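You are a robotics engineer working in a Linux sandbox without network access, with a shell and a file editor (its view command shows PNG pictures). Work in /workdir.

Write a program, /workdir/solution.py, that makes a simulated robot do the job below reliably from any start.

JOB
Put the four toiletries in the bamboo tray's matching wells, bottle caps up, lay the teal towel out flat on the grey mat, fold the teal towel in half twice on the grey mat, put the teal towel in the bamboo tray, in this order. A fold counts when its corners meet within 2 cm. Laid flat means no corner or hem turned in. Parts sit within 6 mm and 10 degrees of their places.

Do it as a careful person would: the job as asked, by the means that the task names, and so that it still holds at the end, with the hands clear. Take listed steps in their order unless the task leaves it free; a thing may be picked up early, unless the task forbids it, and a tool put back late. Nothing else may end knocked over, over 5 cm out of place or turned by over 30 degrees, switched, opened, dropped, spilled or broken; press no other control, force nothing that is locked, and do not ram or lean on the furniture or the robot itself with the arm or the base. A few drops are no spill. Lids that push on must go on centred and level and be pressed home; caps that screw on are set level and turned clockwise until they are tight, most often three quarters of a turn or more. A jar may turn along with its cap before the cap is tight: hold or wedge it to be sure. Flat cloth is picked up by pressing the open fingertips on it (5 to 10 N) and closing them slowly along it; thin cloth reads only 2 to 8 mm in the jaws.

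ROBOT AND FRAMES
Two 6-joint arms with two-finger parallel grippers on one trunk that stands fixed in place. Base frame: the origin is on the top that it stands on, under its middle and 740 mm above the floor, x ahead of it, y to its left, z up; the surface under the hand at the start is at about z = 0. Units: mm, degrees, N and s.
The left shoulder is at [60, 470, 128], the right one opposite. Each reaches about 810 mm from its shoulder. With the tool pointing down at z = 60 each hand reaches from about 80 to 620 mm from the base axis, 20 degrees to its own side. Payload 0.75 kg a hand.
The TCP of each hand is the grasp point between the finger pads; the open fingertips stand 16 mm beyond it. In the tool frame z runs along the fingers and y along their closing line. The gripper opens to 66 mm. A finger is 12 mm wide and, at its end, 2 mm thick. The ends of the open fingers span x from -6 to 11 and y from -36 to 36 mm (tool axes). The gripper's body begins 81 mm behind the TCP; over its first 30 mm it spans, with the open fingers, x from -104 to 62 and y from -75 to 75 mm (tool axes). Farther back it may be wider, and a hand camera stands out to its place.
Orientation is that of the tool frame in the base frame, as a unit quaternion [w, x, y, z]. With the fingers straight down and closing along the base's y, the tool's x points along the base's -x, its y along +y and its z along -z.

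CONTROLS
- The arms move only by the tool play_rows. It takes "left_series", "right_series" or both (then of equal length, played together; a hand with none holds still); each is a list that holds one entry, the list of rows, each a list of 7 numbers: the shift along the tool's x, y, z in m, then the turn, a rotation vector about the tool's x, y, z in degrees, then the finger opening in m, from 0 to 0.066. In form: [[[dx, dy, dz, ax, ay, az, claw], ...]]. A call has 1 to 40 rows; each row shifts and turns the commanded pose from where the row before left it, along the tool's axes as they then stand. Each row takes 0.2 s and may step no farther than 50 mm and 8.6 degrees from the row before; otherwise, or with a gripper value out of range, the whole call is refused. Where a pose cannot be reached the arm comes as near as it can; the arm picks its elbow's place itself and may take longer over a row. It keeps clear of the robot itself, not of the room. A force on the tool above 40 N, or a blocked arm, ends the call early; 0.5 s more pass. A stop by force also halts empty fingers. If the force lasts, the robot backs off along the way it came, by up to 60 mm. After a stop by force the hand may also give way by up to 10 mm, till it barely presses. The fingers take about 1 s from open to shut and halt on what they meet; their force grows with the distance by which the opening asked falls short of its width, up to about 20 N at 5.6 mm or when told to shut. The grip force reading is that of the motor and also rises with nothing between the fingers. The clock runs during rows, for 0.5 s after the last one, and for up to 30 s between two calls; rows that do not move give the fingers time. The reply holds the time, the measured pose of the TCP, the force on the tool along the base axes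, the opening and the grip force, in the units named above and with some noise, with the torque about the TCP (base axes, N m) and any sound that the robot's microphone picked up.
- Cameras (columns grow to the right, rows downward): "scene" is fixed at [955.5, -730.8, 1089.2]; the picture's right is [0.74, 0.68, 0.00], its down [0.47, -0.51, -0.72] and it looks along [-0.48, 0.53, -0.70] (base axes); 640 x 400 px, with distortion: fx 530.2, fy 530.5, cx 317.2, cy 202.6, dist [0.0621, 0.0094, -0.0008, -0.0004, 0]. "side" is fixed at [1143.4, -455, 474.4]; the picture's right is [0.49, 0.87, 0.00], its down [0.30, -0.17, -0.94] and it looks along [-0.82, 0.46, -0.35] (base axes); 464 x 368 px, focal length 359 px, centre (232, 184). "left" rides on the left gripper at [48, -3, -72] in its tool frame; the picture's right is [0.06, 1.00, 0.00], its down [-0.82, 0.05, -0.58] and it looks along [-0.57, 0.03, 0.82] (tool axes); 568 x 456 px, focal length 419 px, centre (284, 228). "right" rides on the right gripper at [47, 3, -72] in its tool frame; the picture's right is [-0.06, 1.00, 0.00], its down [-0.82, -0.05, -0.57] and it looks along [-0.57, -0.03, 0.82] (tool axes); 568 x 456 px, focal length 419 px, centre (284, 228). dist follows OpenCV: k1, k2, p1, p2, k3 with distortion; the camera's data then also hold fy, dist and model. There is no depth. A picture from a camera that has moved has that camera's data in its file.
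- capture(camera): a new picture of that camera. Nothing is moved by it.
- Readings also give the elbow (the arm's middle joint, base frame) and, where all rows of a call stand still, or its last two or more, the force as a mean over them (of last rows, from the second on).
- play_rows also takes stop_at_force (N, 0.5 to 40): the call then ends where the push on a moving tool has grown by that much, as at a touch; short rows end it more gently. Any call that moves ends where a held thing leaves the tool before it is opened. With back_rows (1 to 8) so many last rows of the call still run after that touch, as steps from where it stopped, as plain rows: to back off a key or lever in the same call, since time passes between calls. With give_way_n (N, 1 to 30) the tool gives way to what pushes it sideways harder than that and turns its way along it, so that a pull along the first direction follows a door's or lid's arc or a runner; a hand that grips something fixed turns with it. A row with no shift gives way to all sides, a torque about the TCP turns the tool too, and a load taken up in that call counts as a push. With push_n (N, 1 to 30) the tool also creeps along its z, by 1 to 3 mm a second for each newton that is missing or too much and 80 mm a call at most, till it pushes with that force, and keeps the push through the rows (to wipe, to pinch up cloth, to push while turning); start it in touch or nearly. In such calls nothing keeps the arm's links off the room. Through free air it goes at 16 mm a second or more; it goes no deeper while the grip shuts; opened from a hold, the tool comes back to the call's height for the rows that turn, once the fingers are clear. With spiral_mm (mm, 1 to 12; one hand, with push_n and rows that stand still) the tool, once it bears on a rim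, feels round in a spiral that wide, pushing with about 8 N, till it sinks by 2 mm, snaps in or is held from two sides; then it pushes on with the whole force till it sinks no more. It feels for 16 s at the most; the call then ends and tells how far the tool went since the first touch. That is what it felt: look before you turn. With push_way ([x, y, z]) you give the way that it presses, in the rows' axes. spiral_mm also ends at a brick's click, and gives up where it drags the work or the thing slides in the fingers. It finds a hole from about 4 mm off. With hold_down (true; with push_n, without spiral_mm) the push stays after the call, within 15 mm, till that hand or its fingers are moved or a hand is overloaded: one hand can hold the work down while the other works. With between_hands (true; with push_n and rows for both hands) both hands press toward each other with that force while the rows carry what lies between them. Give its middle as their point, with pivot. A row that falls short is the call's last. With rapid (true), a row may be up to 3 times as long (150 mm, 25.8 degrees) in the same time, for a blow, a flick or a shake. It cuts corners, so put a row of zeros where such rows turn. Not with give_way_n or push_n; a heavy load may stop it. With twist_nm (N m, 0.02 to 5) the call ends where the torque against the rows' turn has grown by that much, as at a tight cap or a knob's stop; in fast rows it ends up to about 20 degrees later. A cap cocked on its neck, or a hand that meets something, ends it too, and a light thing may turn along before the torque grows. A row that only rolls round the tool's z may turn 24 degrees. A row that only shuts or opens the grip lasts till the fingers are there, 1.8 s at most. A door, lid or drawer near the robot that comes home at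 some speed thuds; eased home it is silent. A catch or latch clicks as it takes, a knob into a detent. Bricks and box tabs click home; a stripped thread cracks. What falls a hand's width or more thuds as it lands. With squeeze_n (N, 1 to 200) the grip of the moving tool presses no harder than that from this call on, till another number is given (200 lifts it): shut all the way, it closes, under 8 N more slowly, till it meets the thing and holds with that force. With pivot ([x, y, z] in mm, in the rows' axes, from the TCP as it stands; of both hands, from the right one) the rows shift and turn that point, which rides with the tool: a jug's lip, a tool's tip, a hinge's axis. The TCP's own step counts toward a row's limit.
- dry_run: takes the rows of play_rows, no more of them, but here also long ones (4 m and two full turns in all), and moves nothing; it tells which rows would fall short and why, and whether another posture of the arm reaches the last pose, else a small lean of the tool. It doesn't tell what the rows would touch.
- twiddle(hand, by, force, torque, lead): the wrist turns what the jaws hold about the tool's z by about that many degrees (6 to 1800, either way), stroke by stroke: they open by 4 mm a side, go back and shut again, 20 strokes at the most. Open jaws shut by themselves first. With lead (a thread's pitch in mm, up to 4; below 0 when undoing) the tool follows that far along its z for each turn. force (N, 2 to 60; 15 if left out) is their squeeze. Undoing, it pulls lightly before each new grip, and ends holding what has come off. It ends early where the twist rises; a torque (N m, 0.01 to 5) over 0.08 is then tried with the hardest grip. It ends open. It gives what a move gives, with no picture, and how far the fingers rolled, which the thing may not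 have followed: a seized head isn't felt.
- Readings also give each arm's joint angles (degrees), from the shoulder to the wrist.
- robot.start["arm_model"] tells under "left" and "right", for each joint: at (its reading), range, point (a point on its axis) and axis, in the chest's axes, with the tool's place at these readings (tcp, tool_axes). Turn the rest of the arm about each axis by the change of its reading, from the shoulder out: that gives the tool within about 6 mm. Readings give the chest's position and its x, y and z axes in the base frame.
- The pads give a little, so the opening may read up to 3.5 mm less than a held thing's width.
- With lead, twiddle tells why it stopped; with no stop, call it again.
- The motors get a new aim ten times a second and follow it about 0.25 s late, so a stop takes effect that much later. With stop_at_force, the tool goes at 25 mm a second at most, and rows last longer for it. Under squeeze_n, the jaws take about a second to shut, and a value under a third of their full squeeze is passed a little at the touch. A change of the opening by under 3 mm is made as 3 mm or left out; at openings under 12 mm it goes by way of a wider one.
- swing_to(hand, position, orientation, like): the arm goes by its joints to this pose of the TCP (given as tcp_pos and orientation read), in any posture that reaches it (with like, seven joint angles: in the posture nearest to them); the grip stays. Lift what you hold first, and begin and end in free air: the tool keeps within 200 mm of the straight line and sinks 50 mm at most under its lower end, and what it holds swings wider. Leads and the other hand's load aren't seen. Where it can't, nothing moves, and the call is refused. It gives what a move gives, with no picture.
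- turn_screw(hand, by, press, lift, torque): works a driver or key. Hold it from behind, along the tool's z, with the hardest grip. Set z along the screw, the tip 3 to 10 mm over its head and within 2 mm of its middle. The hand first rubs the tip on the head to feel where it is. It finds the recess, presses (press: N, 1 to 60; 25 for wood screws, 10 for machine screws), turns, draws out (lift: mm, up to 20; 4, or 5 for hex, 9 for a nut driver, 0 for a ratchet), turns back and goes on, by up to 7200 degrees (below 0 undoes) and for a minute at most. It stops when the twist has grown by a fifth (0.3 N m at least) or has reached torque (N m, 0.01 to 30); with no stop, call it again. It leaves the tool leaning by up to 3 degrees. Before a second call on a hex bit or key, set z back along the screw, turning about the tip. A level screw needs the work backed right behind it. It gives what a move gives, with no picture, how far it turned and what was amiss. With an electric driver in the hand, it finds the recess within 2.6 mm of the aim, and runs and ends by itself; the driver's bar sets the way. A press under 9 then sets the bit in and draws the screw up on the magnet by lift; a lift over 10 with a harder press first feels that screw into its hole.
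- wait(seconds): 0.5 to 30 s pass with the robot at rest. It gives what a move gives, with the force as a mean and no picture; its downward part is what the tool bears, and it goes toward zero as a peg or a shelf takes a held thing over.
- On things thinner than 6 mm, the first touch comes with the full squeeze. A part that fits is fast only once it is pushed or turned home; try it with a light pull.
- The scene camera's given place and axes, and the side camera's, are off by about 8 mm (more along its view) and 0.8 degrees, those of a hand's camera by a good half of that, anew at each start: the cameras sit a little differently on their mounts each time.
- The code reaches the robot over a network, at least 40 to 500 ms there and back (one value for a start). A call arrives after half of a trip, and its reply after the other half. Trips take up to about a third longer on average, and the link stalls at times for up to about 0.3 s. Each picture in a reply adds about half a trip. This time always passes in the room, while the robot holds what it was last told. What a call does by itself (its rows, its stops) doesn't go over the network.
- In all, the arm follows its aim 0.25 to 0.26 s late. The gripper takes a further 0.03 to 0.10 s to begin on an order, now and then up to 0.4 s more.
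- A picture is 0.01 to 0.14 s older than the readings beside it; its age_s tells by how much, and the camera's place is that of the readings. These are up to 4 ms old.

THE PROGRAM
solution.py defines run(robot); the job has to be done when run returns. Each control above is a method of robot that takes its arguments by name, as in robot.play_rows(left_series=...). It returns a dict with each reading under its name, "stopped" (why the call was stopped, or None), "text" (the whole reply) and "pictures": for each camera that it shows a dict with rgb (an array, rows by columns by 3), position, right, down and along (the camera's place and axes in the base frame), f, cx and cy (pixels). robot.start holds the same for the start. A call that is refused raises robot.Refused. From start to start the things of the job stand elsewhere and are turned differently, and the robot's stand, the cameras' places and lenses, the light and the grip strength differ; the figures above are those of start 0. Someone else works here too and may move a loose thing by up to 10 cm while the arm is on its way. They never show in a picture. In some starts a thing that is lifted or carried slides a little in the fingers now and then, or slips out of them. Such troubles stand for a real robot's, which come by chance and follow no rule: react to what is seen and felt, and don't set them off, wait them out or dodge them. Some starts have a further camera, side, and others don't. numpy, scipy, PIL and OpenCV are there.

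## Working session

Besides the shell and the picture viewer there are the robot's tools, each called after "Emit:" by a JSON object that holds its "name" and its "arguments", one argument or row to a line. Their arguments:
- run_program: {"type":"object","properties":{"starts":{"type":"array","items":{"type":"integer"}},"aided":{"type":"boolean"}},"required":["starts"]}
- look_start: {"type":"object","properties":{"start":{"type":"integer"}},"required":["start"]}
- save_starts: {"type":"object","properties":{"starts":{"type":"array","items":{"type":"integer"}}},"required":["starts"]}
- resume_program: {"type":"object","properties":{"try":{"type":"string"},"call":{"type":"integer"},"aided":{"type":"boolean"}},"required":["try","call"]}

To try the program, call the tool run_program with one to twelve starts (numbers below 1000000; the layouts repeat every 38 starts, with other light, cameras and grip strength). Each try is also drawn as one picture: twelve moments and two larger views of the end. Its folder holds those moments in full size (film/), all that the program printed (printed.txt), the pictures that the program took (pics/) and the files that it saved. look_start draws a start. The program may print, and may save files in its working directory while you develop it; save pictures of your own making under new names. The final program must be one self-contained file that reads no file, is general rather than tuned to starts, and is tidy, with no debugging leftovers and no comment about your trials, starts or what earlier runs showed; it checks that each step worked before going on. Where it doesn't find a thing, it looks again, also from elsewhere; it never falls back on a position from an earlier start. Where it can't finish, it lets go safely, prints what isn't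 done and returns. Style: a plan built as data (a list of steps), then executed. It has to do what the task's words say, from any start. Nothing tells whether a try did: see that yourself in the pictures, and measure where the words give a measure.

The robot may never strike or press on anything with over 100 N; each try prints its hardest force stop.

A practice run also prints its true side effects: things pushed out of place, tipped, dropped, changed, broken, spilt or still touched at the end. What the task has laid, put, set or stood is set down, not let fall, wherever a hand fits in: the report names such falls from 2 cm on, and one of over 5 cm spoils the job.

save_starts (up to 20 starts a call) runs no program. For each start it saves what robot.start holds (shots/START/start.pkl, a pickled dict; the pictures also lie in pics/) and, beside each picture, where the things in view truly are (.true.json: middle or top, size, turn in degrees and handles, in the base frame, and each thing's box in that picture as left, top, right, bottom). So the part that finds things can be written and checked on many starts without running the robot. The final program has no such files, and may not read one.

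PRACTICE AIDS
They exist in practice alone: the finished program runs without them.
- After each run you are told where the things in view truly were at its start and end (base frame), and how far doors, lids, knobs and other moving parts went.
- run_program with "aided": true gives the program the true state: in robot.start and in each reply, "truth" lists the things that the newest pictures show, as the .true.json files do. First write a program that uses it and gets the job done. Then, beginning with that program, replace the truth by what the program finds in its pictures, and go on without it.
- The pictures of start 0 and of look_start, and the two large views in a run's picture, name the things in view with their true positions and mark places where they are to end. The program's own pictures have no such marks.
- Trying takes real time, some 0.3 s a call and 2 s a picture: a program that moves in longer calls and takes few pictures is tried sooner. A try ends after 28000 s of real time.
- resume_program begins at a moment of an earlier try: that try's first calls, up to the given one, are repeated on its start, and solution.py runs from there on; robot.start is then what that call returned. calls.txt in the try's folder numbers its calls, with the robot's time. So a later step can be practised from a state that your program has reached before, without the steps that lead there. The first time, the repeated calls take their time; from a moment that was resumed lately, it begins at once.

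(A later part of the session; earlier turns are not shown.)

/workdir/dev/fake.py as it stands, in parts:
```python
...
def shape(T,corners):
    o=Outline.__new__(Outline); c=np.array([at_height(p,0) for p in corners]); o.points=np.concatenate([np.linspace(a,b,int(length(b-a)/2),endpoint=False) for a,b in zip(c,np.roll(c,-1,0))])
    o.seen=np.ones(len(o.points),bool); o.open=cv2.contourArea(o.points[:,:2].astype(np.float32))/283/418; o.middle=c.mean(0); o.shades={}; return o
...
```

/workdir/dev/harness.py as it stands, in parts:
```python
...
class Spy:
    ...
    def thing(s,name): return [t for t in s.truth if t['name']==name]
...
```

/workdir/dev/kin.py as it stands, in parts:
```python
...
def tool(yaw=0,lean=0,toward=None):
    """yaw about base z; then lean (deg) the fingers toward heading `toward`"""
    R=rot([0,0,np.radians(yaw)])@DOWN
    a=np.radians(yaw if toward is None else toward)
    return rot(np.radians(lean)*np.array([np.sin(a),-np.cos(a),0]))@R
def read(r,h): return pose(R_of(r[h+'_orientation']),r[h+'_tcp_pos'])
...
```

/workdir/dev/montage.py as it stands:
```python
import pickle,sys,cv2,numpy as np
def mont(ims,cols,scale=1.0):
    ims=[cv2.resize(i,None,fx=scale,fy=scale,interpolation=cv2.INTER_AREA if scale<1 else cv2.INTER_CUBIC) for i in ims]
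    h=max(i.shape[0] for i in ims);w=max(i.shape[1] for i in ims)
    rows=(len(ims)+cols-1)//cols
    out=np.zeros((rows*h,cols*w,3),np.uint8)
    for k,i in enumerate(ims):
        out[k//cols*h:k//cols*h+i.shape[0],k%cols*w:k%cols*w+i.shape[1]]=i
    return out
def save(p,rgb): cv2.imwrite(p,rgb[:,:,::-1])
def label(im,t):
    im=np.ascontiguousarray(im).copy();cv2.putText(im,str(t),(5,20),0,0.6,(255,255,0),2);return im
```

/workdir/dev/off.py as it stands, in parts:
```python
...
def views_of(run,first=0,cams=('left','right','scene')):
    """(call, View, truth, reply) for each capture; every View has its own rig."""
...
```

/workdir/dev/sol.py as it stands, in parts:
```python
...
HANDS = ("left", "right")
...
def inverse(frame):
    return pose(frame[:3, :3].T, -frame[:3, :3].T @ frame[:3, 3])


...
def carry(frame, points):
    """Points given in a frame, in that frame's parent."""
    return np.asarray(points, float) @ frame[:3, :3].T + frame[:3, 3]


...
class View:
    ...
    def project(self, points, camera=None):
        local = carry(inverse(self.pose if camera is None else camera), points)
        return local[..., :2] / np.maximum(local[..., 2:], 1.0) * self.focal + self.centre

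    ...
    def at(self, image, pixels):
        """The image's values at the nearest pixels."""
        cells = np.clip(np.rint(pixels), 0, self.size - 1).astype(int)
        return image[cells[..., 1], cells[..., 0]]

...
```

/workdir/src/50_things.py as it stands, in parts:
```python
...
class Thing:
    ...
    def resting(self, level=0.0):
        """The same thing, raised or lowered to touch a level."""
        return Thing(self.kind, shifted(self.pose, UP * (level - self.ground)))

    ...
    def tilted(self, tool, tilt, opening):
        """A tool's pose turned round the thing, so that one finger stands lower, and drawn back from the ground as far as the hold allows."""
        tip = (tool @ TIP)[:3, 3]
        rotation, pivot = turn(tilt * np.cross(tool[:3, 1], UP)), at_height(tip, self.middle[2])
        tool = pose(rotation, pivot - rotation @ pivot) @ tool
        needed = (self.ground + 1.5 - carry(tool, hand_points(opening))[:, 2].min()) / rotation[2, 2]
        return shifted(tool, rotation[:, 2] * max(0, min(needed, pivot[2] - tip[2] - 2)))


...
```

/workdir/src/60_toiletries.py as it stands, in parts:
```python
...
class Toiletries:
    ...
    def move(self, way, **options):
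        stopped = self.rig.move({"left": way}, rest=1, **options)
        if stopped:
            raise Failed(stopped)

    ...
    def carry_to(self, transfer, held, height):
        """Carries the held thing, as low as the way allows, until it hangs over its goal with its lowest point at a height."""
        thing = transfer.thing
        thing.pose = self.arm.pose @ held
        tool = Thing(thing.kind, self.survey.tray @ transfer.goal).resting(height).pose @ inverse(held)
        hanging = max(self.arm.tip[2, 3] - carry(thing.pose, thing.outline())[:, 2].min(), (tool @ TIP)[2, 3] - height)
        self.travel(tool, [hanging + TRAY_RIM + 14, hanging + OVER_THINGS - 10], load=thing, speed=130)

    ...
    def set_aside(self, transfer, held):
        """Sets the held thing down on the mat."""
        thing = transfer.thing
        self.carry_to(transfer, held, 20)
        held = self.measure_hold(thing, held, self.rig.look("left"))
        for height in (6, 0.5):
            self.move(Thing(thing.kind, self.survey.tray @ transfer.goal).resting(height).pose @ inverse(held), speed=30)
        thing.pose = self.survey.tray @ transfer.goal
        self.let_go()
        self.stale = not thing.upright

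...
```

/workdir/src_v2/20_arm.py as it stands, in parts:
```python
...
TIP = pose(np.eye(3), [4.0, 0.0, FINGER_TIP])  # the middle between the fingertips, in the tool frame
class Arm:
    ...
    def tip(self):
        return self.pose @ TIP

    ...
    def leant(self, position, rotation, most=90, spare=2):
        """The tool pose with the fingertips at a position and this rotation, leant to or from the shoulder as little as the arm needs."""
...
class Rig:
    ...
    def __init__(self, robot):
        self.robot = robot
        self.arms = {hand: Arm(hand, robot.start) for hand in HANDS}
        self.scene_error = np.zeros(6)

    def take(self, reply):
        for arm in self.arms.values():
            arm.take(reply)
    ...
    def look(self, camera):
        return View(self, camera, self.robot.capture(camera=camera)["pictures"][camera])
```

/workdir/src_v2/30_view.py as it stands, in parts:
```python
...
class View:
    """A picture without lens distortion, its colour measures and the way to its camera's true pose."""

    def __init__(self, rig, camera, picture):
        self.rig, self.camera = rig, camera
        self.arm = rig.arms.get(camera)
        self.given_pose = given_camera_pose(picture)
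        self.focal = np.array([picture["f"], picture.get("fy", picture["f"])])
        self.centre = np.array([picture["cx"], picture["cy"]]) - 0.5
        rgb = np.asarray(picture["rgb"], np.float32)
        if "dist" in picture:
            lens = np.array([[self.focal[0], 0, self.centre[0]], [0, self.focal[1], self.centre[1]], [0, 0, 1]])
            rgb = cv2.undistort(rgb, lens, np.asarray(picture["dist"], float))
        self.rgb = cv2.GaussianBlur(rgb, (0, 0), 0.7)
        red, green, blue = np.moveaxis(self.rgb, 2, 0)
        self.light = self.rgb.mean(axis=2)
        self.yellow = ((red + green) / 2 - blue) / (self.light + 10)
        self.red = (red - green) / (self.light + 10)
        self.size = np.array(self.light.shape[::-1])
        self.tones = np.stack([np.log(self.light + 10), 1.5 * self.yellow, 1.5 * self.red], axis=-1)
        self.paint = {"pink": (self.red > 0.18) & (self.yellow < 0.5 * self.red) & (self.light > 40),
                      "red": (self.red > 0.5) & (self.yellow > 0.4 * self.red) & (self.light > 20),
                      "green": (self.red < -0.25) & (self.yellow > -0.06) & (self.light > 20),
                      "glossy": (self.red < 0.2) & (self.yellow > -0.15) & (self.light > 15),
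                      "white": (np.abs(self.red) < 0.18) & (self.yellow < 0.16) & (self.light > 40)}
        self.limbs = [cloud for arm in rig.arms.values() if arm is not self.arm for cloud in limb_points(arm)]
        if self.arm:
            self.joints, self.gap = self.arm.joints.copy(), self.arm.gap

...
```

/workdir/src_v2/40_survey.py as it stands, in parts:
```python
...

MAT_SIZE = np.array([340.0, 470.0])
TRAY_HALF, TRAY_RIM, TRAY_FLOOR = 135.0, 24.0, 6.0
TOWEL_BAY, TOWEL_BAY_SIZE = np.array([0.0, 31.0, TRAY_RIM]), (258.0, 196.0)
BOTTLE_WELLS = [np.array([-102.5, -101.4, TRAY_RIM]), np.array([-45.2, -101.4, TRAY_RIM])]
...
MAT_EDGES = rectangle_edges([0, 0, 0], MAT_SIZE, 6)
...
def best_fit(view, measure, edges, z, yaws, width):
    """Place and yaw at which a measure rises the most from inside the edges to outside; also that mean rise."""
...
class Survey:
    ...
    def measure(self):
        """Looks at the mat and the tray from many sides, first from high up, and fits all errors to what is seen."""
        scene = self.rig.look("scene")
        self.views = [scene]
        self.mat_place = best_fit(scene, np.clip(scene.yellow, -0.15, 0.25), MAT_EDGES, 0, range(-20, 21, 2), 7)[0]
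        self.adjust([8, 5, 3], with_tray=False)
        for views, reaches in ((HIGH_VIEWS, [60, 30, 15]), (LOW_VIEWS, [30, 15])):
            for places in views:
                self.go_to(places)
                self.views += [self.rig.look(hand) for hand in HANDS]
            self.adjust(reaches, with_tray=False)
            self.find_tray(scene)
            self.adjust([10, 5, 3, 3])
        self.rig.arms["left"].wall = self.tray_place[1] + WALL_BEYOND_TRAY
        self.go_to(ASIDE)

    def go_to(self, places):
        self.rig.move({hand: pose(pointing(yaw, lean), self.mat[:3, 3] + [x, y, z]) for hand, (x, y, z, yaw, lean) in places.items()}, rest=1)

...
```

```bash
cd /workdir; cat > dev/casts.py <<'EOF'
import sys,json,glob,re,os
import numpy as np,cv2
np.set_printoptions(precision=2,suppress=True,linewidth=200)
def col(p):
    r,g,b=p.T; l=p.mean(axis=1); return l,((r+g)/2-b)/(l+10),(r-g)/(l+10)
def measure(png,mat):
    j=json.load(open(png[:-4]+'.json')); im=cv2.GaussianBlur(cv2.imread(png)[...,::-1].astype(np.float32),(0,0),1.2)
    R=np.column_stack([j['right'],j['down'],j['along']]); out=[]
    for inside in (True,False):
        x,y=np.meshgrid(np.arange(-260,260,6.),np.arange(-330,330,6.)); x=x.ravel(); y=y.ravel()
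        m=(abs(x)<135)&(abs(y)<200) if inside else ((abs(x)>200)|(abs(y)>265))
        P=np.column_stack([x[m]+mat[0],y[m]+mat[1],0*x[m]]); L=(P-j['position'])@R; ok=L[:,2]>10
        px=(L[ok,:2]/L[ok,2:]*j['f']+[j['cx'],j['cy']]).round().astype(int); ok=(px>=0).all(1)&(px[:,0]<im.shape[1])&(px[:,1]<im.shape[0])
        p=im[px[ok,1],px[ok,0]]; l,ye,re_=col(p); k=(re_>-0.25)&(l>35)
        out.append(np.median(p[k],axis=0) if k.sum()>30 else np.full(3,np.nan))
    return out
seen={}
for d in sorted(glob.glob('runs/*_start*'))+sorted(glob.glob('shots/*')):
    n=int(re.findall(r'\d+',d)[-1])
    if n in seen or not os.path.exists(d+'/pics/000_scene.png'): continue
    mat=[t for t in json.load(open(f'shots/{n%38}/pics/000_scene.true.json'))['things'] if t['name']=='grey mat'][0]['top']
    seen[n]={c:measure(f'{d}/pics/000_{c}.png',mat) for c in ('left','right','scene')}
for n in sorted(seen):
    s=f'{n:5d}'
    for c in ('left','right','scene'):
        m,t=seen[n][c]; l,y,r=col(np.array([m,t])); s+=f' | {c[0]} {l[0]:4.0f} {y[0]:5.2f} {r[0]:5.2f}  {l[1]:4.0f} {y[1]:5.2f} {r[1]:5.2f}'
    print(s)
for c in ('left','right','scene'):
    for k in (0,1):
        a=np.array(col(np.array([seen[n][c][k] for n in seen]))); print(c,k,np.nanmean(a,1),np.nanstd(a,1),np.nanmin(a,1),np.nanmax(a,1))
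EOF
timeout 300 python3 dev/casts.py
```

```text
    0 | l   78 -0.19 -0.10    98  0.20  0.08 | r   94 -0.18 -0.10    47  0.03  0.01 | s   76 -0.11 -0.05   116  0.26  0.14
    1 | l   98 -0.17 -0.11   109  0.21  0.02 | r  101 -0.15 -0.08    52  0.05  0.00 | s   78 -0.11 -0.09   135  0.26  0.04
    2 | l   87 -0.13 -0.07    51  0.11  0.17 | r  165 -0.15 -0.09    87  0.08  0.03 | s   76 -0.18 -0.10   113  0.20  0.07
    3 | l   79 -0.19 -0.13    94  0.23  0.05 | r   94 -0.13 -0.07    53  0.09  0.09 | s   81 -0.17 -0.12   127  0.22  0.04
    4 | l   69 -0.14 -0.07   103  0.28  0.13 | r   91 -0.15 -0.08    44 -0.03 -0.04 | s   77 -0.13 -0.08   132  0.25  0.05
    5 | l   78 -0.18 -0.12   111  0.22  0.05 | r   74 -0.15 -0.10    42  0.08  0.12 | s   81 -0.15 -0.09   125  0.21  0.06
    6 | l   77 -0.11 -0.08   105  0.29  0.12 | r   95 -0.08 -0.05    48  0.04 -0.00 | s   83 -0.13 -0.11   137  0.23  0.01
    7 | l   83 -0.20 -0.09    98  0.19  0.11 | r   88 -0.21 -0.12    47 -0.07 -0.08 | s   75 -0.16 -0.07   133  0.22  0.04
    8 | l   83 -0.17 -0.12    77  0.16  0.16 | r   88 -0.17 -0.11    55  0.07  0.07 | s   89 -0.09 -0.03   151  0.27  0.11
    9 | l   82 -0.19 -0.11    60  0.17  0.06 | r   97 -0.13 -0.07    48  0.08  0.04 | s   80 -0.13 -0.08   138  0.23  0.03
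   10 | l   78 -0.13 -0.08   101  0.27  0.11 | r   94 -0.14 -0.07    60  0.06  0.11 | s   73 -0.09 -0.03   129  0.28  0.10
   11 | l   74 -0.13 -0.07    69  0.22  0.23 | r   91 -0.13 -0.07    45  0.01 -0.02 | s   78 -0.13 -0.08   136  0.24  0.05
   12 | l   72 -0.11 -0.08    85  0.25  0.14 | r   85 -0.16 -0.10    40  0.03 -0.02 | s   77 -0.13 -0.07    98  0.18  0.06
   13 | l   90 -0.13 -0.10   135  0.26  0.07 | r   99 -0.15 -0.09    47  0.04 -0.02 | s   95 -0.11 -0.07   153  0.26  0.09
   14 | l   92 -0.12 -0.05    64  0.23  0.15 | r   90 -0.11 -0.05    56  0.12  0.17 | s   85 -0.13 -0.05   136  0.23  0.09
   15 | l   79 -0.11 -0.05   111  0.29  0.16 | r   82 -0.13 -0.07    46  0.10  0.14 | s   73 -0.12 -0.08   124  0.24  0.07
   16 | l   81 -0.07 -0.04    64  0.28  0.16 | r   86 -0.10 -0.07    41  0.04 -0.01 | s   73 -0.17 -0.11   128  0.21  0.01
   17 | l   84 -0.17 -0.10   102  0.23  0.07 | r   83 -0.13 -0.05   119  0.16  0.04 | s   82 -0.10 -0.03   142  0.27  0.09
   18 | l   87 -0.14 -0.08    81  0.23  0.12 | r   83 -0.15 -0.08    43 -0.02 -0.04 | s   75 -0.15 -0.08   128  0.23  0.05
   19 | l   83 -0.17 -0.09    60  0.16  0.12 | r   74 -0.15 -0.07    38  0.06  0.03 | s   80 -0.19 -0.12   119  0.18  0.04
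   20 | l   90 -0.17 -0.08    59  0.20  0.15 | r   90 -0.14 -0.08    51  0.08  0.12 | s   70 -0.15 -0.08   120  0.23  0.05
   21 | l   91 -0.19 -0.09   117  0.21  0.08 | r   94 -0.23 -0.12    57 -0.00  0.06 | s   88 -0.14 -0.06   133  0.24  0.12
   22 | l   89 -0.17 -0.10    62  0.19  0.11 | r   82 -0.16 -0.11    40  0.03 -0.03 | s   74 -0.16 -0.11   122  0.21  0.01
   23 | l   86 -0.18 -0.09    78  0.12  0.24 | r   80 -0.20 -0.09    83 -0.14 -0.07 | s   66 -0.18 -0.07   113  0.19  0.06
   24 | l   70 -0.14 -0.09    92  0.26  0.10 | r   73 -0.14 -0.09    84  0.02  0.01 | s   74 -0.17 -0.10   128  0.22  0.02
   25 | l  107 -0.15 -0.07    61  0.06  0.09 | r   99 -0.15 -0.07    50  0.00 -0.01 | s   69 -0.21 -0.10   113  0.17  0.02
   26 | l   78 -0.23 -0.13   104  0.19  0.05 | r   89 -0.15 -0.05    45 -0.01 -0.01 | s   76 -0.18 -0.08   127  0.20  0.04
   27 | l   72 -0.14 -0.07   105  0.27  0.13 | r   88 -0.21 -0.12    42 -0.09 -0.08 | s   80 -0.14 -0.09   137  0.23  0.05
   28 | l   92 -0.07 -0.05    60  0.21  0.17 | r   97 -0.11 -0.06    49  0.02 -0.01 | s   82 -0.01  0.00   143  0.34  0.13
   29 | l   73 -0.18 -0.10    99  0.24  0.09 | r   82 -0.13 -0.07    41  0.04 -0.01 | s   62 -0.13 -0.08   109  0.25  0.05
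   30 | l   79 -0.11 -0.05    88  0.28  0.15 | r   85 -0.15 -0.10    42 -0.03 -0.06 | s   92 -0.14 -0.08   153  0.24  0.05
   31 | l   74 -0.17 -0.10   100  0.24  0.12 | r   80 -0.13 -0.09    44  0.08  0.04 | s   80 -0.12 -0.07   138  0.25  0.08
   32 | l   66 -0.16 -0.10    97  0.27  0.12 | r   81 -0.17 -0.10    39 -0.02 -0.05 | s   76 -0.18 -0.11   123  0.19  0.03
   33 | l   73 -0.20 -0.10    98  0.21  0.05 | r   90 -0.24 -0.11    46 -0.10 -0.06 | s   81 -0.21 -0.10   142  0.18  0.01
   34 | l   85 -0.09 -0.02    65  0.30  0.21 | r   85 -0.12 -0.05    41  0.01 -0.01 | s   79 -0.14 -0.05   129  0.23  0.07
   35 | l   94 -0.15 -0.10    68  0.18  0.06 | r  105 -0.12 -0.09    53  0.01 -0.04 | s   97 -0.12 -0.07   154  0.24  0.08
   36 | l   81 -0.21 -0.12   102  0.20  0.04 | r   72 -0.16 -0.10    41  0.06  0.10 | s   73 -0.14 -0.08   123  0.24  0.06
   37 | l   82 -0.10 -0.09    90  0.30  0.12 | r   84 -0.08 -0.05    48  0.13  0.14 | s   79 -0.11 -0.08   137  0.26  0.04
   40 | l   86 -0.09 -0.05    45  0.12  0.07 | r   95 -0.08 -0.03    55  0.14  0.16 | s   94 -0.08 -0.04   165  0.27  0.09
   41 | l   85 -0.12 -0.10    73  0.23  0.10 | r   92 -0.07 -0.06    47  0.14  0.05 | s   97 -0.07 -0.07   155  0.28  0.10
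   42 | l   75 -0.18 -0.08   106  0.25  0.12 | r   89 -0.15 -0.09    45 -0.03 -0.04 | s   78 -0.11 -0.06   133  0.26  0.08
   44 | l   85 -0.18 -0.11   108  0.24  0.08 | r   96 -0.16 -0.08    50 -0.03 -0.03 | s   71 -0.17 -0.09   124  0.21  0.03
   47 | l   86 -0.18 -0.10    72  0.22  0.13 | r   76 -0.14 -0.10    45  0.09  0.08 | s   76 -0.15 -0.09   130  0.21  0.03
   48 | l  106 -0.14 -0.07    51  0.06  0.03 | r  101 -0.14 -0.06    55  0.08  0.09 | s   96 -0.10 -0.05   159  0.26  0.08
   49 | l   74 -0.15 -0.08    90  0.25  0.11 | r   86 -0.15 -0.08    45 -0.03 -0.05 | s   73 -0.12 -0.07   124  0.25  0.06
   50 | l   85 -0.11 -0.04    53  0.10  0.15 | r   79 -0.15 -0.09    43  0.07  0.07 | s   84 -0.16 -0.10   145  0.19  0.02
   51 | l   81 -0.20 -0.09   106  0.18  0.07 | r   89 -0.26 -0.09    45 -0.10 -0.04 | s   81 -0.21 -0.09   141  0.16  0.03
   52 | l   81 -0.11 -0.05    93  0.28  0.15 | r   90 -0.17 -0.11    53  0.06  0.10 | s   75 -0.13 -0.07   104  0.18  0.07
   53 | l   92 -0.10 -0.05   125  0.29  0.16 | r   87 -0.10 -0.04    44  0.11  0.08 | s   77 -0.09 -0.04   135  0.27  0.11
   54 | l   77 -0.13 -0.07    62  0.23  0.15 | r   77 -0.14 -0.06    40  0.00  0.00 | s   74 -0.10 -0.04   129  0.28  0.08
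   55 | l   76 -0.13 -0.05   103  0.27  0.14 | r   86 -0.22 -0.12    56  0.02  0.07 | s   79 -0.18 -0.09   135  0.20  0.05
   56 | l   83 -0.17 -0.08    50  0.14  0.12 | r   91 -0.14 -0.08    41  0.02 -0.02 | s   87 -0.13 -0.08   145  0.23  0.05
   57 | l   84 -0.09 -0.04   115  0.29  0.14 | r  105 -0.11 -0.06    52  0.08  0.02 | s   98 -0.15 -0.08   167  0.21  0.05
   58 | l   89 -0.15 -0.07    57  0.15  0.17 | r   85 -0.19 -0.12    60  0.05  0.07 | s   76 -0.17 -0.07   129  0.20  0.05
   59 | l   86 -0.11 -0.08   120  0.28  0.11 | r   81 -0.17 -0.11    50  0.07  0.09 | s   85 -0.17 -0.12   138  0.20 -0.00
   60 | l   85 -0.11 -0.08    47  0.14  0.09 | r   99 -0.10 -0.06    50  0.09  0.02 | s   83 -0.07 -0.04   142  0.29  0.09
   61 | l  104 -0.16 -0.08    65  0.12  0.13 | r  102 -0.18 -0.08    68  0.07  0.13 | s   98 -0.21 -0.11   163  0.14  0.01
   62 | l   82 -0.13 -0.06    76  0.25  0.13 | r   87 -0.10 -0.05    98  0.01  0.04 | s   86 -0.10 -0.04   146  0.25  0.10
   63 | l   74 -0.16 -0.09   101  0.27  0.11 | r  102 -0.18 -0.10    53 -0.06 -0.06 | s   76 -0.14 -0.08   127  0.24  0.05
   64 | l   70 -0.11 -0.08    91  0.31  0.12 | r   94 -0.12 -0.09    45  0.03 -0.04 | s   75 -0.16 -0.10   131  0.22  0.03
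   65 | l   79 -0.11 -0.07   112  0.31  0.11 | r  113 -0.16 -0.07    49 -0.00 -0.01 | s   99 -0.12 -0.07   163  0.23  0.06
   66 | l   67 -0.16 -0.09    95  0.24  0.09 | r   75 -0.11 -0.06    38  0.07  0.01 | s   75 -0.14 -0.09   131  0.23  0.04
   67 | l   69 -0.13 -0.06    98  0.28  0.15 | r   83 -0.26 -0.16    43 -0.14 -0.12 | s   77 -0.11 -0.02   139  0.26  0.11
   68 | l   85 -0.18 -0.11    64  0.19  0.08 | r   91 -0.16 -0.10    49 -0.04 -0.06 | s   77 -0.13 -0.07   129  0.25  0.07
   69 | l   83 -0.18 -0.06    95  0.23  0.17 | r   90 -0.16 -0.08    51  0.06  0.09 | s   75 -0.12 -0.06   129  0.25  0.09
   70 | l  101 -0.16 -0.10    53 -0.01 -0.01 | r   99 -0.18 -0.11    48 -0.05 -0.07 | s   93 -0.15 -0.08   152  0.21  0.04
   71 | l   85 -0.14 -0.09   124  0.26  0.05 | r   91 -0.18 -0.12    40 -0.03 -0.06 | s   88 -0.15 -0.08   143  0.21  0.05
   72 | l   78 -0.17 -0.14    70  0.19  0.05 | r   83 -0.07 -0.05    42  0.07  0.02 | s   74 -0.10 -0.06   119  0.28  0.08
   73 | l   81 -0.15 -0.08   104  0.25  0.10 | r   88 -0.18 -0.10    46 -0.06 -0.06 | s   82 -0.14 -0.10   139  0.24  0.02
 1001 | l   73 -0.15 -0.07    97  0.24  0.10 | r   79 -0.21 -0.09    40 -0.03 -0.03 | s   59 -0.10 -0.03   111  0.26  0.10
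 1002 | l   71 -0.14 -0.09    99  0.27  0.12 | r   76 -0.09 -0.06    52  0.14  0.16 | s   66 -0.14 -0.10   119  0.24  0.02
 1003 | l   85 -0.16 -0.09   112  0.25  0.11 | r   83 -0.14 -0.08    54  0.09  0.13 | s   81 -0.15 -0.08   144  0.22  0.05
 1005 | l   83 -0.17 -0.08   102  0.24  0.09 | r   71 -0.10 -0.02   125  0.25  0.09 | s   81 -0.21 -0.12   134  0.17  0.01
 1006 | l  104 -0.16 -0.07    55 -0.01 -0.01 | r  107 -0.19 -0.11    57 -0.06 -0.07 | s  103 -0.14 -0.06   149  0.24  0.10
 1008 | l   79 -0.14 -0.05    54  0.19  0.19 | r   73 -0.16 -0.08    47  0.06  0.13 | s   67 -0.15 -0.07   118  0.23  0.07
 1009 | l   80 -0.34 -0.22   102  0.06 -0.07 | r   86 -0.13 -0.08    53  0.12  0.13 | s   62 -0.14 -0.09   110  0.24  0.04
 1026 | l   87 -0.18 -0.10    49  0.02  0.03 | r   82 -0.12 -0.06    45  0.11  0.12 | s   80 -0.16 -0.09   141  0.21  0.04
 1027 | l   92 -0.18 -0.09    67  0.24  0.20 | r   84 -0.17 -0.07    42  0.03  0.01 | s   61 -0.22 -0.10   108  0.17  0.01
 1028 | l   78 -0.11 -0.08   106  0.29  0.11 | r   81 -0.03 -0.01    50  0.19  0.22 | s   73 -0.07 -0.03   124  0.29  0.12
 1029 | l   76 -0.15 -0.07    99  0.23  0.08 | r   77 -0.15 -0.07    43  0.06  0.09 | s   72 -0.10 -0.03   103  0.26  0.14
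 1030 | l   93 -0.21 -0.11    54 -0.06 -0.04 | r   84 -0.18 -0.09    43 -0.06 -0.04 | s   77 -0.17 -0.07   125  0.20  0.07
 1031 | l   93 -0.16 -0.09   134  0.26  0.13 | r   85 -0.14 -0.06    43  0.06  0.03 | s   84 -0.20 -0.11   148  0.17  0.00
 1032 | l   76 -0.22 -0.16   100  0.20  0.03 | r   85 -0.16 -0.11    45 -0.02 -0.06 | s   73 -0.16 -0.09   127  0.22  0.03
 1033 | l   74 -0.19 -0.12    92  0.20  0.06 | r   90 -0.19 -0.11    42 -0.00 -0.05 | s   80 -0.20 -0.12    84  0.04 -0.02
 1034 | l   73 -0.11 -0.05    99  0.31  0.16 | r   90 -0.12 -0.05    61  0.13  0.08 | s   77 -0.12 -0.06   135  0.25  0.06
 1035 | l   84 -0.14 -0.08    47  0.12  0.12 | r   97 -0.13 -0.08    51  0.09  0.07 | s   77 -0.11 -0.05   137  0.26  0.08
 1036 | l   77 -0.15 -0.09   107  0.26  0.09 | r   88 -0.12 -0.07    43  0.08  0.02 | s   67 -0.16 -0.09   111  0.21  0.06
 1037 | l   79 -0.17 -0.08    47  0.06  0.10 | r   78 -0.24 -0.12    40 -0.12 -0.08 | s   81 -0.18 -0.08   137  0.20  0.04
 1038 | l   90 -0.17 -0.11    61  0.13  0.12 | r   75 -0.15 -0.08    44  0.08  0.13 | s   77 -0.16 -0.10   128  0.15  0.06
 1039 | l   94 -0.16 -0.08   137  0.23  0.10 | r  102 -0.19 -0.11    54 -0.00 -0.04 | s   87 -0.17 -0.09   153  0.21  0.05
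 1040 | l   78 -0.16 -0.08    97  0.20  0.18 | r   74 -0.14 -0.05    46  0.08  0.14 | s   68 -0.06 -0.01   119  0.28  0.15
 1041 | l   59 -0.15 -0.07    89  0.23  0.11 | r   73 -0.07 -0.03    47  0.16  0.20 | s   69 -0.11 -0.06   125  0.26  0.07
 1042 | l   87 -0.20 -0.10    56  0.15  0.15 | r   88 -0.13 -0.07    46  0.03  0.02 | s   74 -0.16 -0.08   126  0.22  0.04
 1043 | l  103 -0.11 -0.07    78  0.23  0.18 | r   97 -0.17 -0.13   110  0.01 -0.04 | s   95 -0.12 -0.08   160  0.24  0.06
 1044 | l   80 -0.16 -0.10    58  0.25  0.17 | r   85 -0.14 -0.08    42 -0.00 -0.04 | s   75 -0.12 -0.06   131  0.26  0.08
 1045 | l  101 -0.17 -0.10    56  0.06  0.05 | r   99 -0.20 -0.12    50 -0.08 -0.09 | s   97 -0.12 -0.06   173  0.24  0.08
 1046 | l   75 -0.18 -0.09    61  0.22  0.14 | r   69 -0.20 -0.10    83  0.01 -0.00 | s   82 -0.18 -0.08   138  0.20  0.04
 1047 | l   82 -0.10 -0.06   116  0.29  0.13 | r   77 -0.10 -0.06    48  0.14  0.15 | s   77 -0.26 -0.18   133  0.13 -0.07
 1048 | l   87 -0.14 -0.07    60  0.19  0.13 | r  102 -0.14 -0.06    52  0.06  0.02 | s   74 -0.09 -0.02   128  0.28  0.12
 1049 | l   65 -0.15 -0.06    89  0.25  0.13 | r   82 -0.14 -0.05    60  0.14  0.12 | s   83 -0.15 -0.07   142  0.21  0.07
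left 0 [82.47 -0.15 -0.08] [9.26 0.04 0.03] [59.14 -0.34 -0.22] [107.48  -0.07  -0.02]
left 1 [85.25  0.21  0.11] [23.66  0.08  0.05] [44.65 -0.06 -0.07] [136.66   0.31   0.24]
right 0 [88.33 -0.15 -0.08] [11.86  0.04  0.03] [68.86 -0.26 -0.16] [164.62  -0.03  -0.01]
right 1 [51.56  0.04  0.03] [15.68  0.07  0.08] [37.72 -0.14 -0.12] [125.38   0.25   0.22]
scene 0 [79.27 -0.14 -0.08] [8.82 0.04 0.03] [59.26 -0.26 -0.18] [103.25  -0.01   0.  ]
scene 1 [132.74   0.23   0.06] [15.4   0.04  0.04] [83.83  0.04 -0.07] [172.63   0.34   0.15]
```

```bash
cd /workdir; cat > dev/casts2.py <<'EOF'
import sys; sys.path.insert(0,'/workdir/dev')
from off import *
for run in sys.argv[1:]:
    V=views_of(run,0,('left','right','scene')); n=int(run.split('start')[-1])
    mat=[t for t in json.load(open(f'/workdir/shots/{n%38}/pics/000_scene.true.json'))['things'] if t['name']=='grey mat'][0]['top']
    x,y=np.meshgrid(np.arange(-135,135,6.),np.arange(-200,200,6.)); P=np.column_stack([x.ravel()+mat[0],y.ravel()+mat[1],0*x.ravel()])
    for i,v,_,_ in V[:45]:
        px=v.project(P); ok=v.inside(px)&~v.at(v.fingers,px)&(v.at(v.red,px)>-0.4)
        if ok.sum()>100: print(run,i,v.camera,ok.sum(),np.array([np.median(v.at(im,px[ok])) for im in (v.light,v.yellow,v.red)]),'pic mean',round(float(v.light.mean())),'fingers',round(float(np.median(v.light[v.fingers]))) if v.arm else '')
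EOF
timeout 300 python3 dev/casts2.py 044_start1009 044_start1006
```

```text
044_start1009 1 scene 3015 [61.98 -0.14 -0.09] pic mean 71 fingers 
044_start1009 3 left 1025 [90.31 -0.34 -0.22] pic mean 94 fingers 30
044_start1009 4 right 1354 [87.39 -0.13 -0.08] pic mean 91 fingers 29
044_start1009 7 right 1659 [86.33 -0.13 -0.08] pic mean 88 fingers 26
044_start1009 10 right 2409 [73.95 -0.13 -0.08] pic mean 67 fingers 21
044_start1009 12 left 171 [82.61 -0.34 -0.22] pic mean 87 fingers 27
044_start1009 13 right 427 [76.76 -0.12 -0.08] pic mean 86 fingers 22
044_start1009 16 right 1286 [80.29 -0.13 -0.08] pic mean 75 fingers 23
044_start1009 18 left 1029 [77.35 -0.34 -0.22] pic mean 70 fingers 23
044_start1009 19 right 1261 [74.21 -0.12 -0.08] pic mean 60 fingers 19
044_start1009 21 left 988 [73.88 -0.34 -0.22] pic mean 82 fingers 21
044_start1009 22 right 343 [77.82 -0.12 -0.08] pic mean 68 fingers 24
044_start1009 25 left 358 [87.55 -0.33 -0.22] pic mean 89 fingers 26
044_start1009 27 left 292 [82.78 -0.34 -0.22] pic mean 65 fingers 24
044_start1009 39 left 716 [76.89 -0.34 -0.22] pic mean 87 fingers 24
044_start1009 41 left 1476 [85.55 -0.33 -0.22] pic mean 75 fingers 24
044_start1009 43 left 2836 [85.89 -0.33 -0.22] pic mean 86 fingers 26
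044_start1009 45 left 1428 [77.63 -0.34 -0.23] pic mean 68 fingers 23
044_start1006 1 scene 3015 [103.25  -0.13  -0.06] pic mean 109 fingers 
044_start1006 3 left 1095 [93.84 -0.16 -0.07] pic mean 93 fingers 31
044_start1006 4 right 1326 [103.78  -0.18  -0.11] pic mean 108 fingers 41
044_start1006 7 right 1716 [96.24 -0.19 -0.11] pic mean 99 fingers 34
044_start1006 10 right 2462 [97.31 -0.19 -0.11] pic mean 89 fingers 30
044_start1006 12 left 104 [86.   -0.16 -0.07] pic mean 96 fingers 29
044_start1006 13 right 473 [90.39 -0.18 -0.11] pic mean 107 fingers 29
044_start1006 16 right 1276 [92.91 -0.19 -0.11] pic mean 89 fingers 31
044_start1006 18 left 991 [83.35 -0.16 -0.07] pic mean 77 fingers 26
044_start1006 19 right 1368 [98.62 -0.18 -0.1 ] pic mean 80 fingers 29
044_start1006 21 left 1125 [93.14 -0.16 -0.07] pic mean 106 fingers 29
044_start1006 22 right 310 [83.82 -0.18 -0.11] pic mean 76 fingers 34
044_start1006 25 left 397 [98.42 -0.16 -0.07] pic mean 102 fingers 31
044_start1006 27 left 247 [85.92 -0.16 -0.07] pic mean 67 fingers 25
044_start1006 35 left 668 [86.64 -0.16 -0.07] pic mean 69 fingers 23
044_start1006 47 scene 3015 [105.13  -0.14  -0.06] pic mean 114 fingers 
044_start1006 49 left 430 [85.64 -0.16 -0.07] pic mean 90 fingers 26
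044_start1006 51 left 229 [104.9   -0.16  -0.07] pic mean 84 fingers 32
044_start1006 63 left 699 [90.93 -0.16 -0.07] pic mean 104 fingers 29
044_start1006 65 left 1627 [96.18 -0.16 -0.07] pic mean 88 fingers 30
044_start1006 67 left 2878 [93.51 -0.16 -0.07] pic mean 95 fingers 29
044_start1006 69 left 1338 [82.67 -0.16 -0.07] pic mean 75 fingers 25
044_start1006 71 left 417 [94.2  -0.16 -0.07] pic mean 99 fingers 29
044_start1006 73 left 235 [88.45 -0.16 -0.07] pic mean 71 fingers 26
044_start1006 85 left 718 [92.11 -0.16 -0.07] pic mean 105 fingers 29
044_start1006 87 left 1655 [96.48 -0.16 -0.07] pic mean 88 fingers 30
044_start1006 89 left 2886 [102.62  -0.16  -0.07] pic mean 104 fingers 33
044_start1006 91 left 1350 [89.66 -0.16 -0.07] pic mean 81 fingers 28
```

Emit:
{"name": "save_starts", "arguments": {
  "starts": [5000,5001,5002,5003,5004,5005,5006,5007,5008,5009,5010,5011,5012,5013,5014,5015,5016,5017,5018,5019]
}}

```text
shots/5000: start.pkl, pics/000_scene.true.json, pics/000_right.true.json, pics/000_left.true.json, pics/000_side.true.json
shots/5001: start.pkl, pics/000_scene.true.json, pics/000_right.true.json, pics/000_left.true.json, pics/000_side.true.json
shots/5002: start.pkl, pics/000_scene.true.json, pics/000_right.true.json, pics/000_left.true.json, pics/000_side.true.json
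shots/5003: start.pkl, pics/000_scene.true.json, pics/000_right.true.json, pics/000_left.true.json, pics/000_side.true.json
shots/5004: start.pkl, pics/000_scene.true.json, pics/000_right.true.json, pics/000_left.true.json, pics/000_side.true.json
shots/5005: start.pkl, pics/000_scene.true.json, pics/000_right.true.json, pics/000_left.true.json, pics/000_side.true.json
shots/5006: start.pkl, pics/000_scene.true.json, pics/000_right.true.json, pics/000_left.true.json, pics/000_side.true.json
shots/5007: start.pkl, pics/000_scene.true.json, pics/000_right.true.json, pics/000_left.true.json, pics/000_side.true.json
shots/5008: start.pkl, pics/000_scene.true.json, pics/000_right.true.json, pics/000_left.true.json, pics/000_side.true.json
shots/5009: start.pkl, pics/000_scene.true.json, pics/000_right.true.json, pics/000_left.true.json, pics/000_side.true.json
shots/5010: start.pkl, pics/000_scene.true.json, pics/000_right.true.json, pics/000_left.true.json, pics/000_side.true.json
shots/5011: start.pkl, pics/000_scene.true.json, pics/000_right.true.json, pics/000_left.true.json, pics/000_side.true.json
shots/5012: start.pkl, pics/000_scene.true.json, pics/000_right.true.json, pics/000_left.true.json, pics/000_side.true.json
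shots/5013: start.pkl, pics/000_scene.true.json, pics/000_right.true.json, pics/000_left.true.json, pics/000_side.true.json
shots/5014: start.pkl, pics/000_scene.true.json, pics/000_right.true.json, pics/000_left.true.json, pics/000_side.true.json
shots/5015: start.pkl, pics/000_scene.true.json, pics/000_right.true.json, pics/000_left.true.json, pics/000_side.true.json
shots/5016: start.pkl, pics/000_scene.true.json, pics/000_right.true.json, pics/000_left.true.json, pics/000_side.true.json
shots/5017: start.pkl, pics/000_scene.true.json, pics/000_right.true.json, pics/000_left.true.json, pics/000_side.true.json
shots/5018: start.pkl, pics/000_scene.true.json, pics/000_right.true.json, pics/000_left.true.json, pics/000_side.true.json
shots/5019: start.pkl, pics/000_scene.true.json, pics/000_right.true.json, pics/000_left.true.json, pics/000_side.true.json
```

```bash
cd /workdir; python3 - <<'EOF'
import re
def sub(f,a,b,n=1):
    s=open(f).read(); assert s.count(a)>=1,(f,a); open(f,'w').write(s.replace(a,b) if n==0 else s.replace(a,b,n))
sub('src/20_arm.py','''        self.scene_error = np.zeros(6)

''','''        self.scene_error = np.zeros(6)
        self.colour_gains = {camera: np.ones(3, np.float32) for camera in ("scene", *HANDS)}

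''')
sub('src/30_view.py','''rgb = np.asarray(picture["rgb"], np.float32)
''','''rgb = np.asarray(picture["rgb"], np.float32) * rig.colour_gains[camera]
''')
sub('src/30_view.py','"""A picture without lens distortion, its','"""A picture without lens distortion and colour cast, its')
sub('src/40_survey.py','''MAT_SIZE = np.array([340.0, 470.0])
''','''MAT_SIZE = np.array([340.0, 470.0])
MAT_COLOUR = np.array([0.90, 0.99, 1.11])  # red, green and blue as shares of their mean
''')
sub('src/40_survey.py','''        self.views = [scene]
        self.mat_place = best_fit(scene, np.clip(scene.yellow, -0.15, 0.25), MAT_EDGES, 0, range(-20, 21, 2), 7)[0]
''','''        self.mat_place = best_fit(scene, np.clip(scene.yellow, -0.15, 0.25), MAT_EDGES, 0, range(-20, 21, 2), 7)[0]
        for view in (scene, *map(self.rig.look, HANDS)):
            self.balance(view)
        scene = self.rig.look("scene")
        self.views = [scene]
''')
sub('src/40_survey.py','''    def go_to(self, places):''','''    def balance(self, view):
        """Takes the colour cast out of a camera's further pictures, if this one shows enough of the bare mat."""
        x, y = np.meshgrid(*(np.arange(35 - half, half - 35, 5) for half in MAT_SIZE / 2))
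        pixels = view.project(carry(self.mat, np.stack([x, y, 0 * x], axis=-1)))
        bare = view.inside(pixels) & view.at(~view.fingers & (view.red > -0.4) & (view.light > 35), pixels)
        if bare.sum() > 150:
            colours = view.at(view.rgb, pixels[bare])
            self.rig.colour_gains[view.camera] *= MAT_COLOUR / np.median(colours / colours.mean(axis=1, keepdims=True), axis=0)

    def go_to(self, places):''')
sub('src/50_things.py','pivot[2] - tip[2] - 2)','pivot[2] - tip[2] - 3.5)')
sub('src/60_toiletries.py','''            self.move(Thing(thing.kind, self.survey.tray @ transfer.goal).resting(height).pose @ inverse(held), speed=30)
''','''            tool = Thing(thing.kind, self.survey.tray @ transfer.goal).resting(height).pose @ inverse(held)
            self.move(self.arm.leant((tool @ TIP)[:3, 3], tool[:3, :3], most=12, spare=0), speed=30)
''')
EOF
cat dev/build.py; cat dev/exp_full.py; cat dev/tail.py 2>/dev/null | head -80; ls dev
```

```text
import glob,re
def source(notes=True):
    s=''.join(open(f).read() for f in sorted(glob.glob('/workdir/src/*.py'))).rstrip('\n')+'\n'
    return s if notes else re.sub(r'(?m)^ *note\(.*\n','',s)
if __name__=='__main__':
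    import sys
    s=source(False)
    if len(sys.argv)>1:
        s=source()+'\n\n'+open('/workdir/dev/harness.py').read()+'\n'+open(sys.argv[1]).read()
    open('/workdir/solution.py','w').write(s); open('/workdir/dev/sol.py','w').write(source()+'\n\ndef note(*a):\n    print(*a)\ndef truth_now(o):\n    return 0\ndef truth_note(o):\n    return 0\n')
    compile(s,'solution.py','exec')
CAP=850

def step_note(plan):
    T=plan[2].act.__self__; n=sum(1 for _ in open('dbg.txt') if 'DONE' in _)
    keep(T.rig,T.survey,'cal.pkl' if n==0 else f'step{n}.pkl',things=[(t.kind.name,t.pose) for t in T.toiletries.things])
    C=twc() if SPY.truth else None
    if C is None: return ''
    d=np.linalg.norm(C[:,None,:2]-C[None,:,:2],axis=2)
    return f"pairs {d[np.triu_indices(4,1)].round().astype(int).tolist()}"
def run(robot):
    robot=Spy(robot); g=Rig(robot); robot.rig=g
    try:
        plan=make_plan(g)
        for s in plan:
            def act(f=s.act):
                if SPY.t>CAP: raise Over
                f()
            act.__self__=s.act.__self__; s.act=act
        left=execute(plan); dbg('LEFT',[s.name for s in left])
    except Over: dbg('OVER')
    except Exception: dbg(_tb.format_exc())
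__pycache__
allpics.py
an1.py
an_edge.py
an_edge2.py
an_fric.py
an_k.py
brief.py
build.py
cal004.py
calls.py
casts.py
casts2.py
chk_edge.py
chk_fallen.py
chk_find.py
chk_flat.py
chk_mid.py
chk_mid2.py
chk_moves.py
chk_over.py
chk_shift.py
chk_snag.py
chk_things.py
chk_top.py
chk_top2.py
chk_towel.py
chk_views.py
cl.py
cornerpics.py
exp_a1.py
exp_c1.py
exp_c2.py
exp_c3.py
exp_c4.py
exp_c5.py
exp_c6.py
exp_f1.py
exp_f2.py
exp_fric.py
exp_full.py
exp_k1.py
exp_k2.py
exp_k3.py
exp_p1.py
exp_p2.py
exp_p3.py
exp_r1.py
exp_t1.py
exp_t2.py
exp_w1.py
exp_w2.py
fake.py
final_corners.py
fing.py
fing2.py
fing3.py
fitm.py
folds.py
harness.py
heldpics.py
kin.py
last.sh
lastpic.py
lint.py
looks.py
mk_corners.py
mk_mid.py
montage.py
mot.py
off.py
packpics.py
packs.py
pick_views.py
pics.py
pinches.py
pinchstat.py
pnp.pkl
pnp.py
sag.py
shots.py
sidepics.py
sol.py
stages.py
stopinfo.py
vis.py
ws.py
zoomheld.py
```

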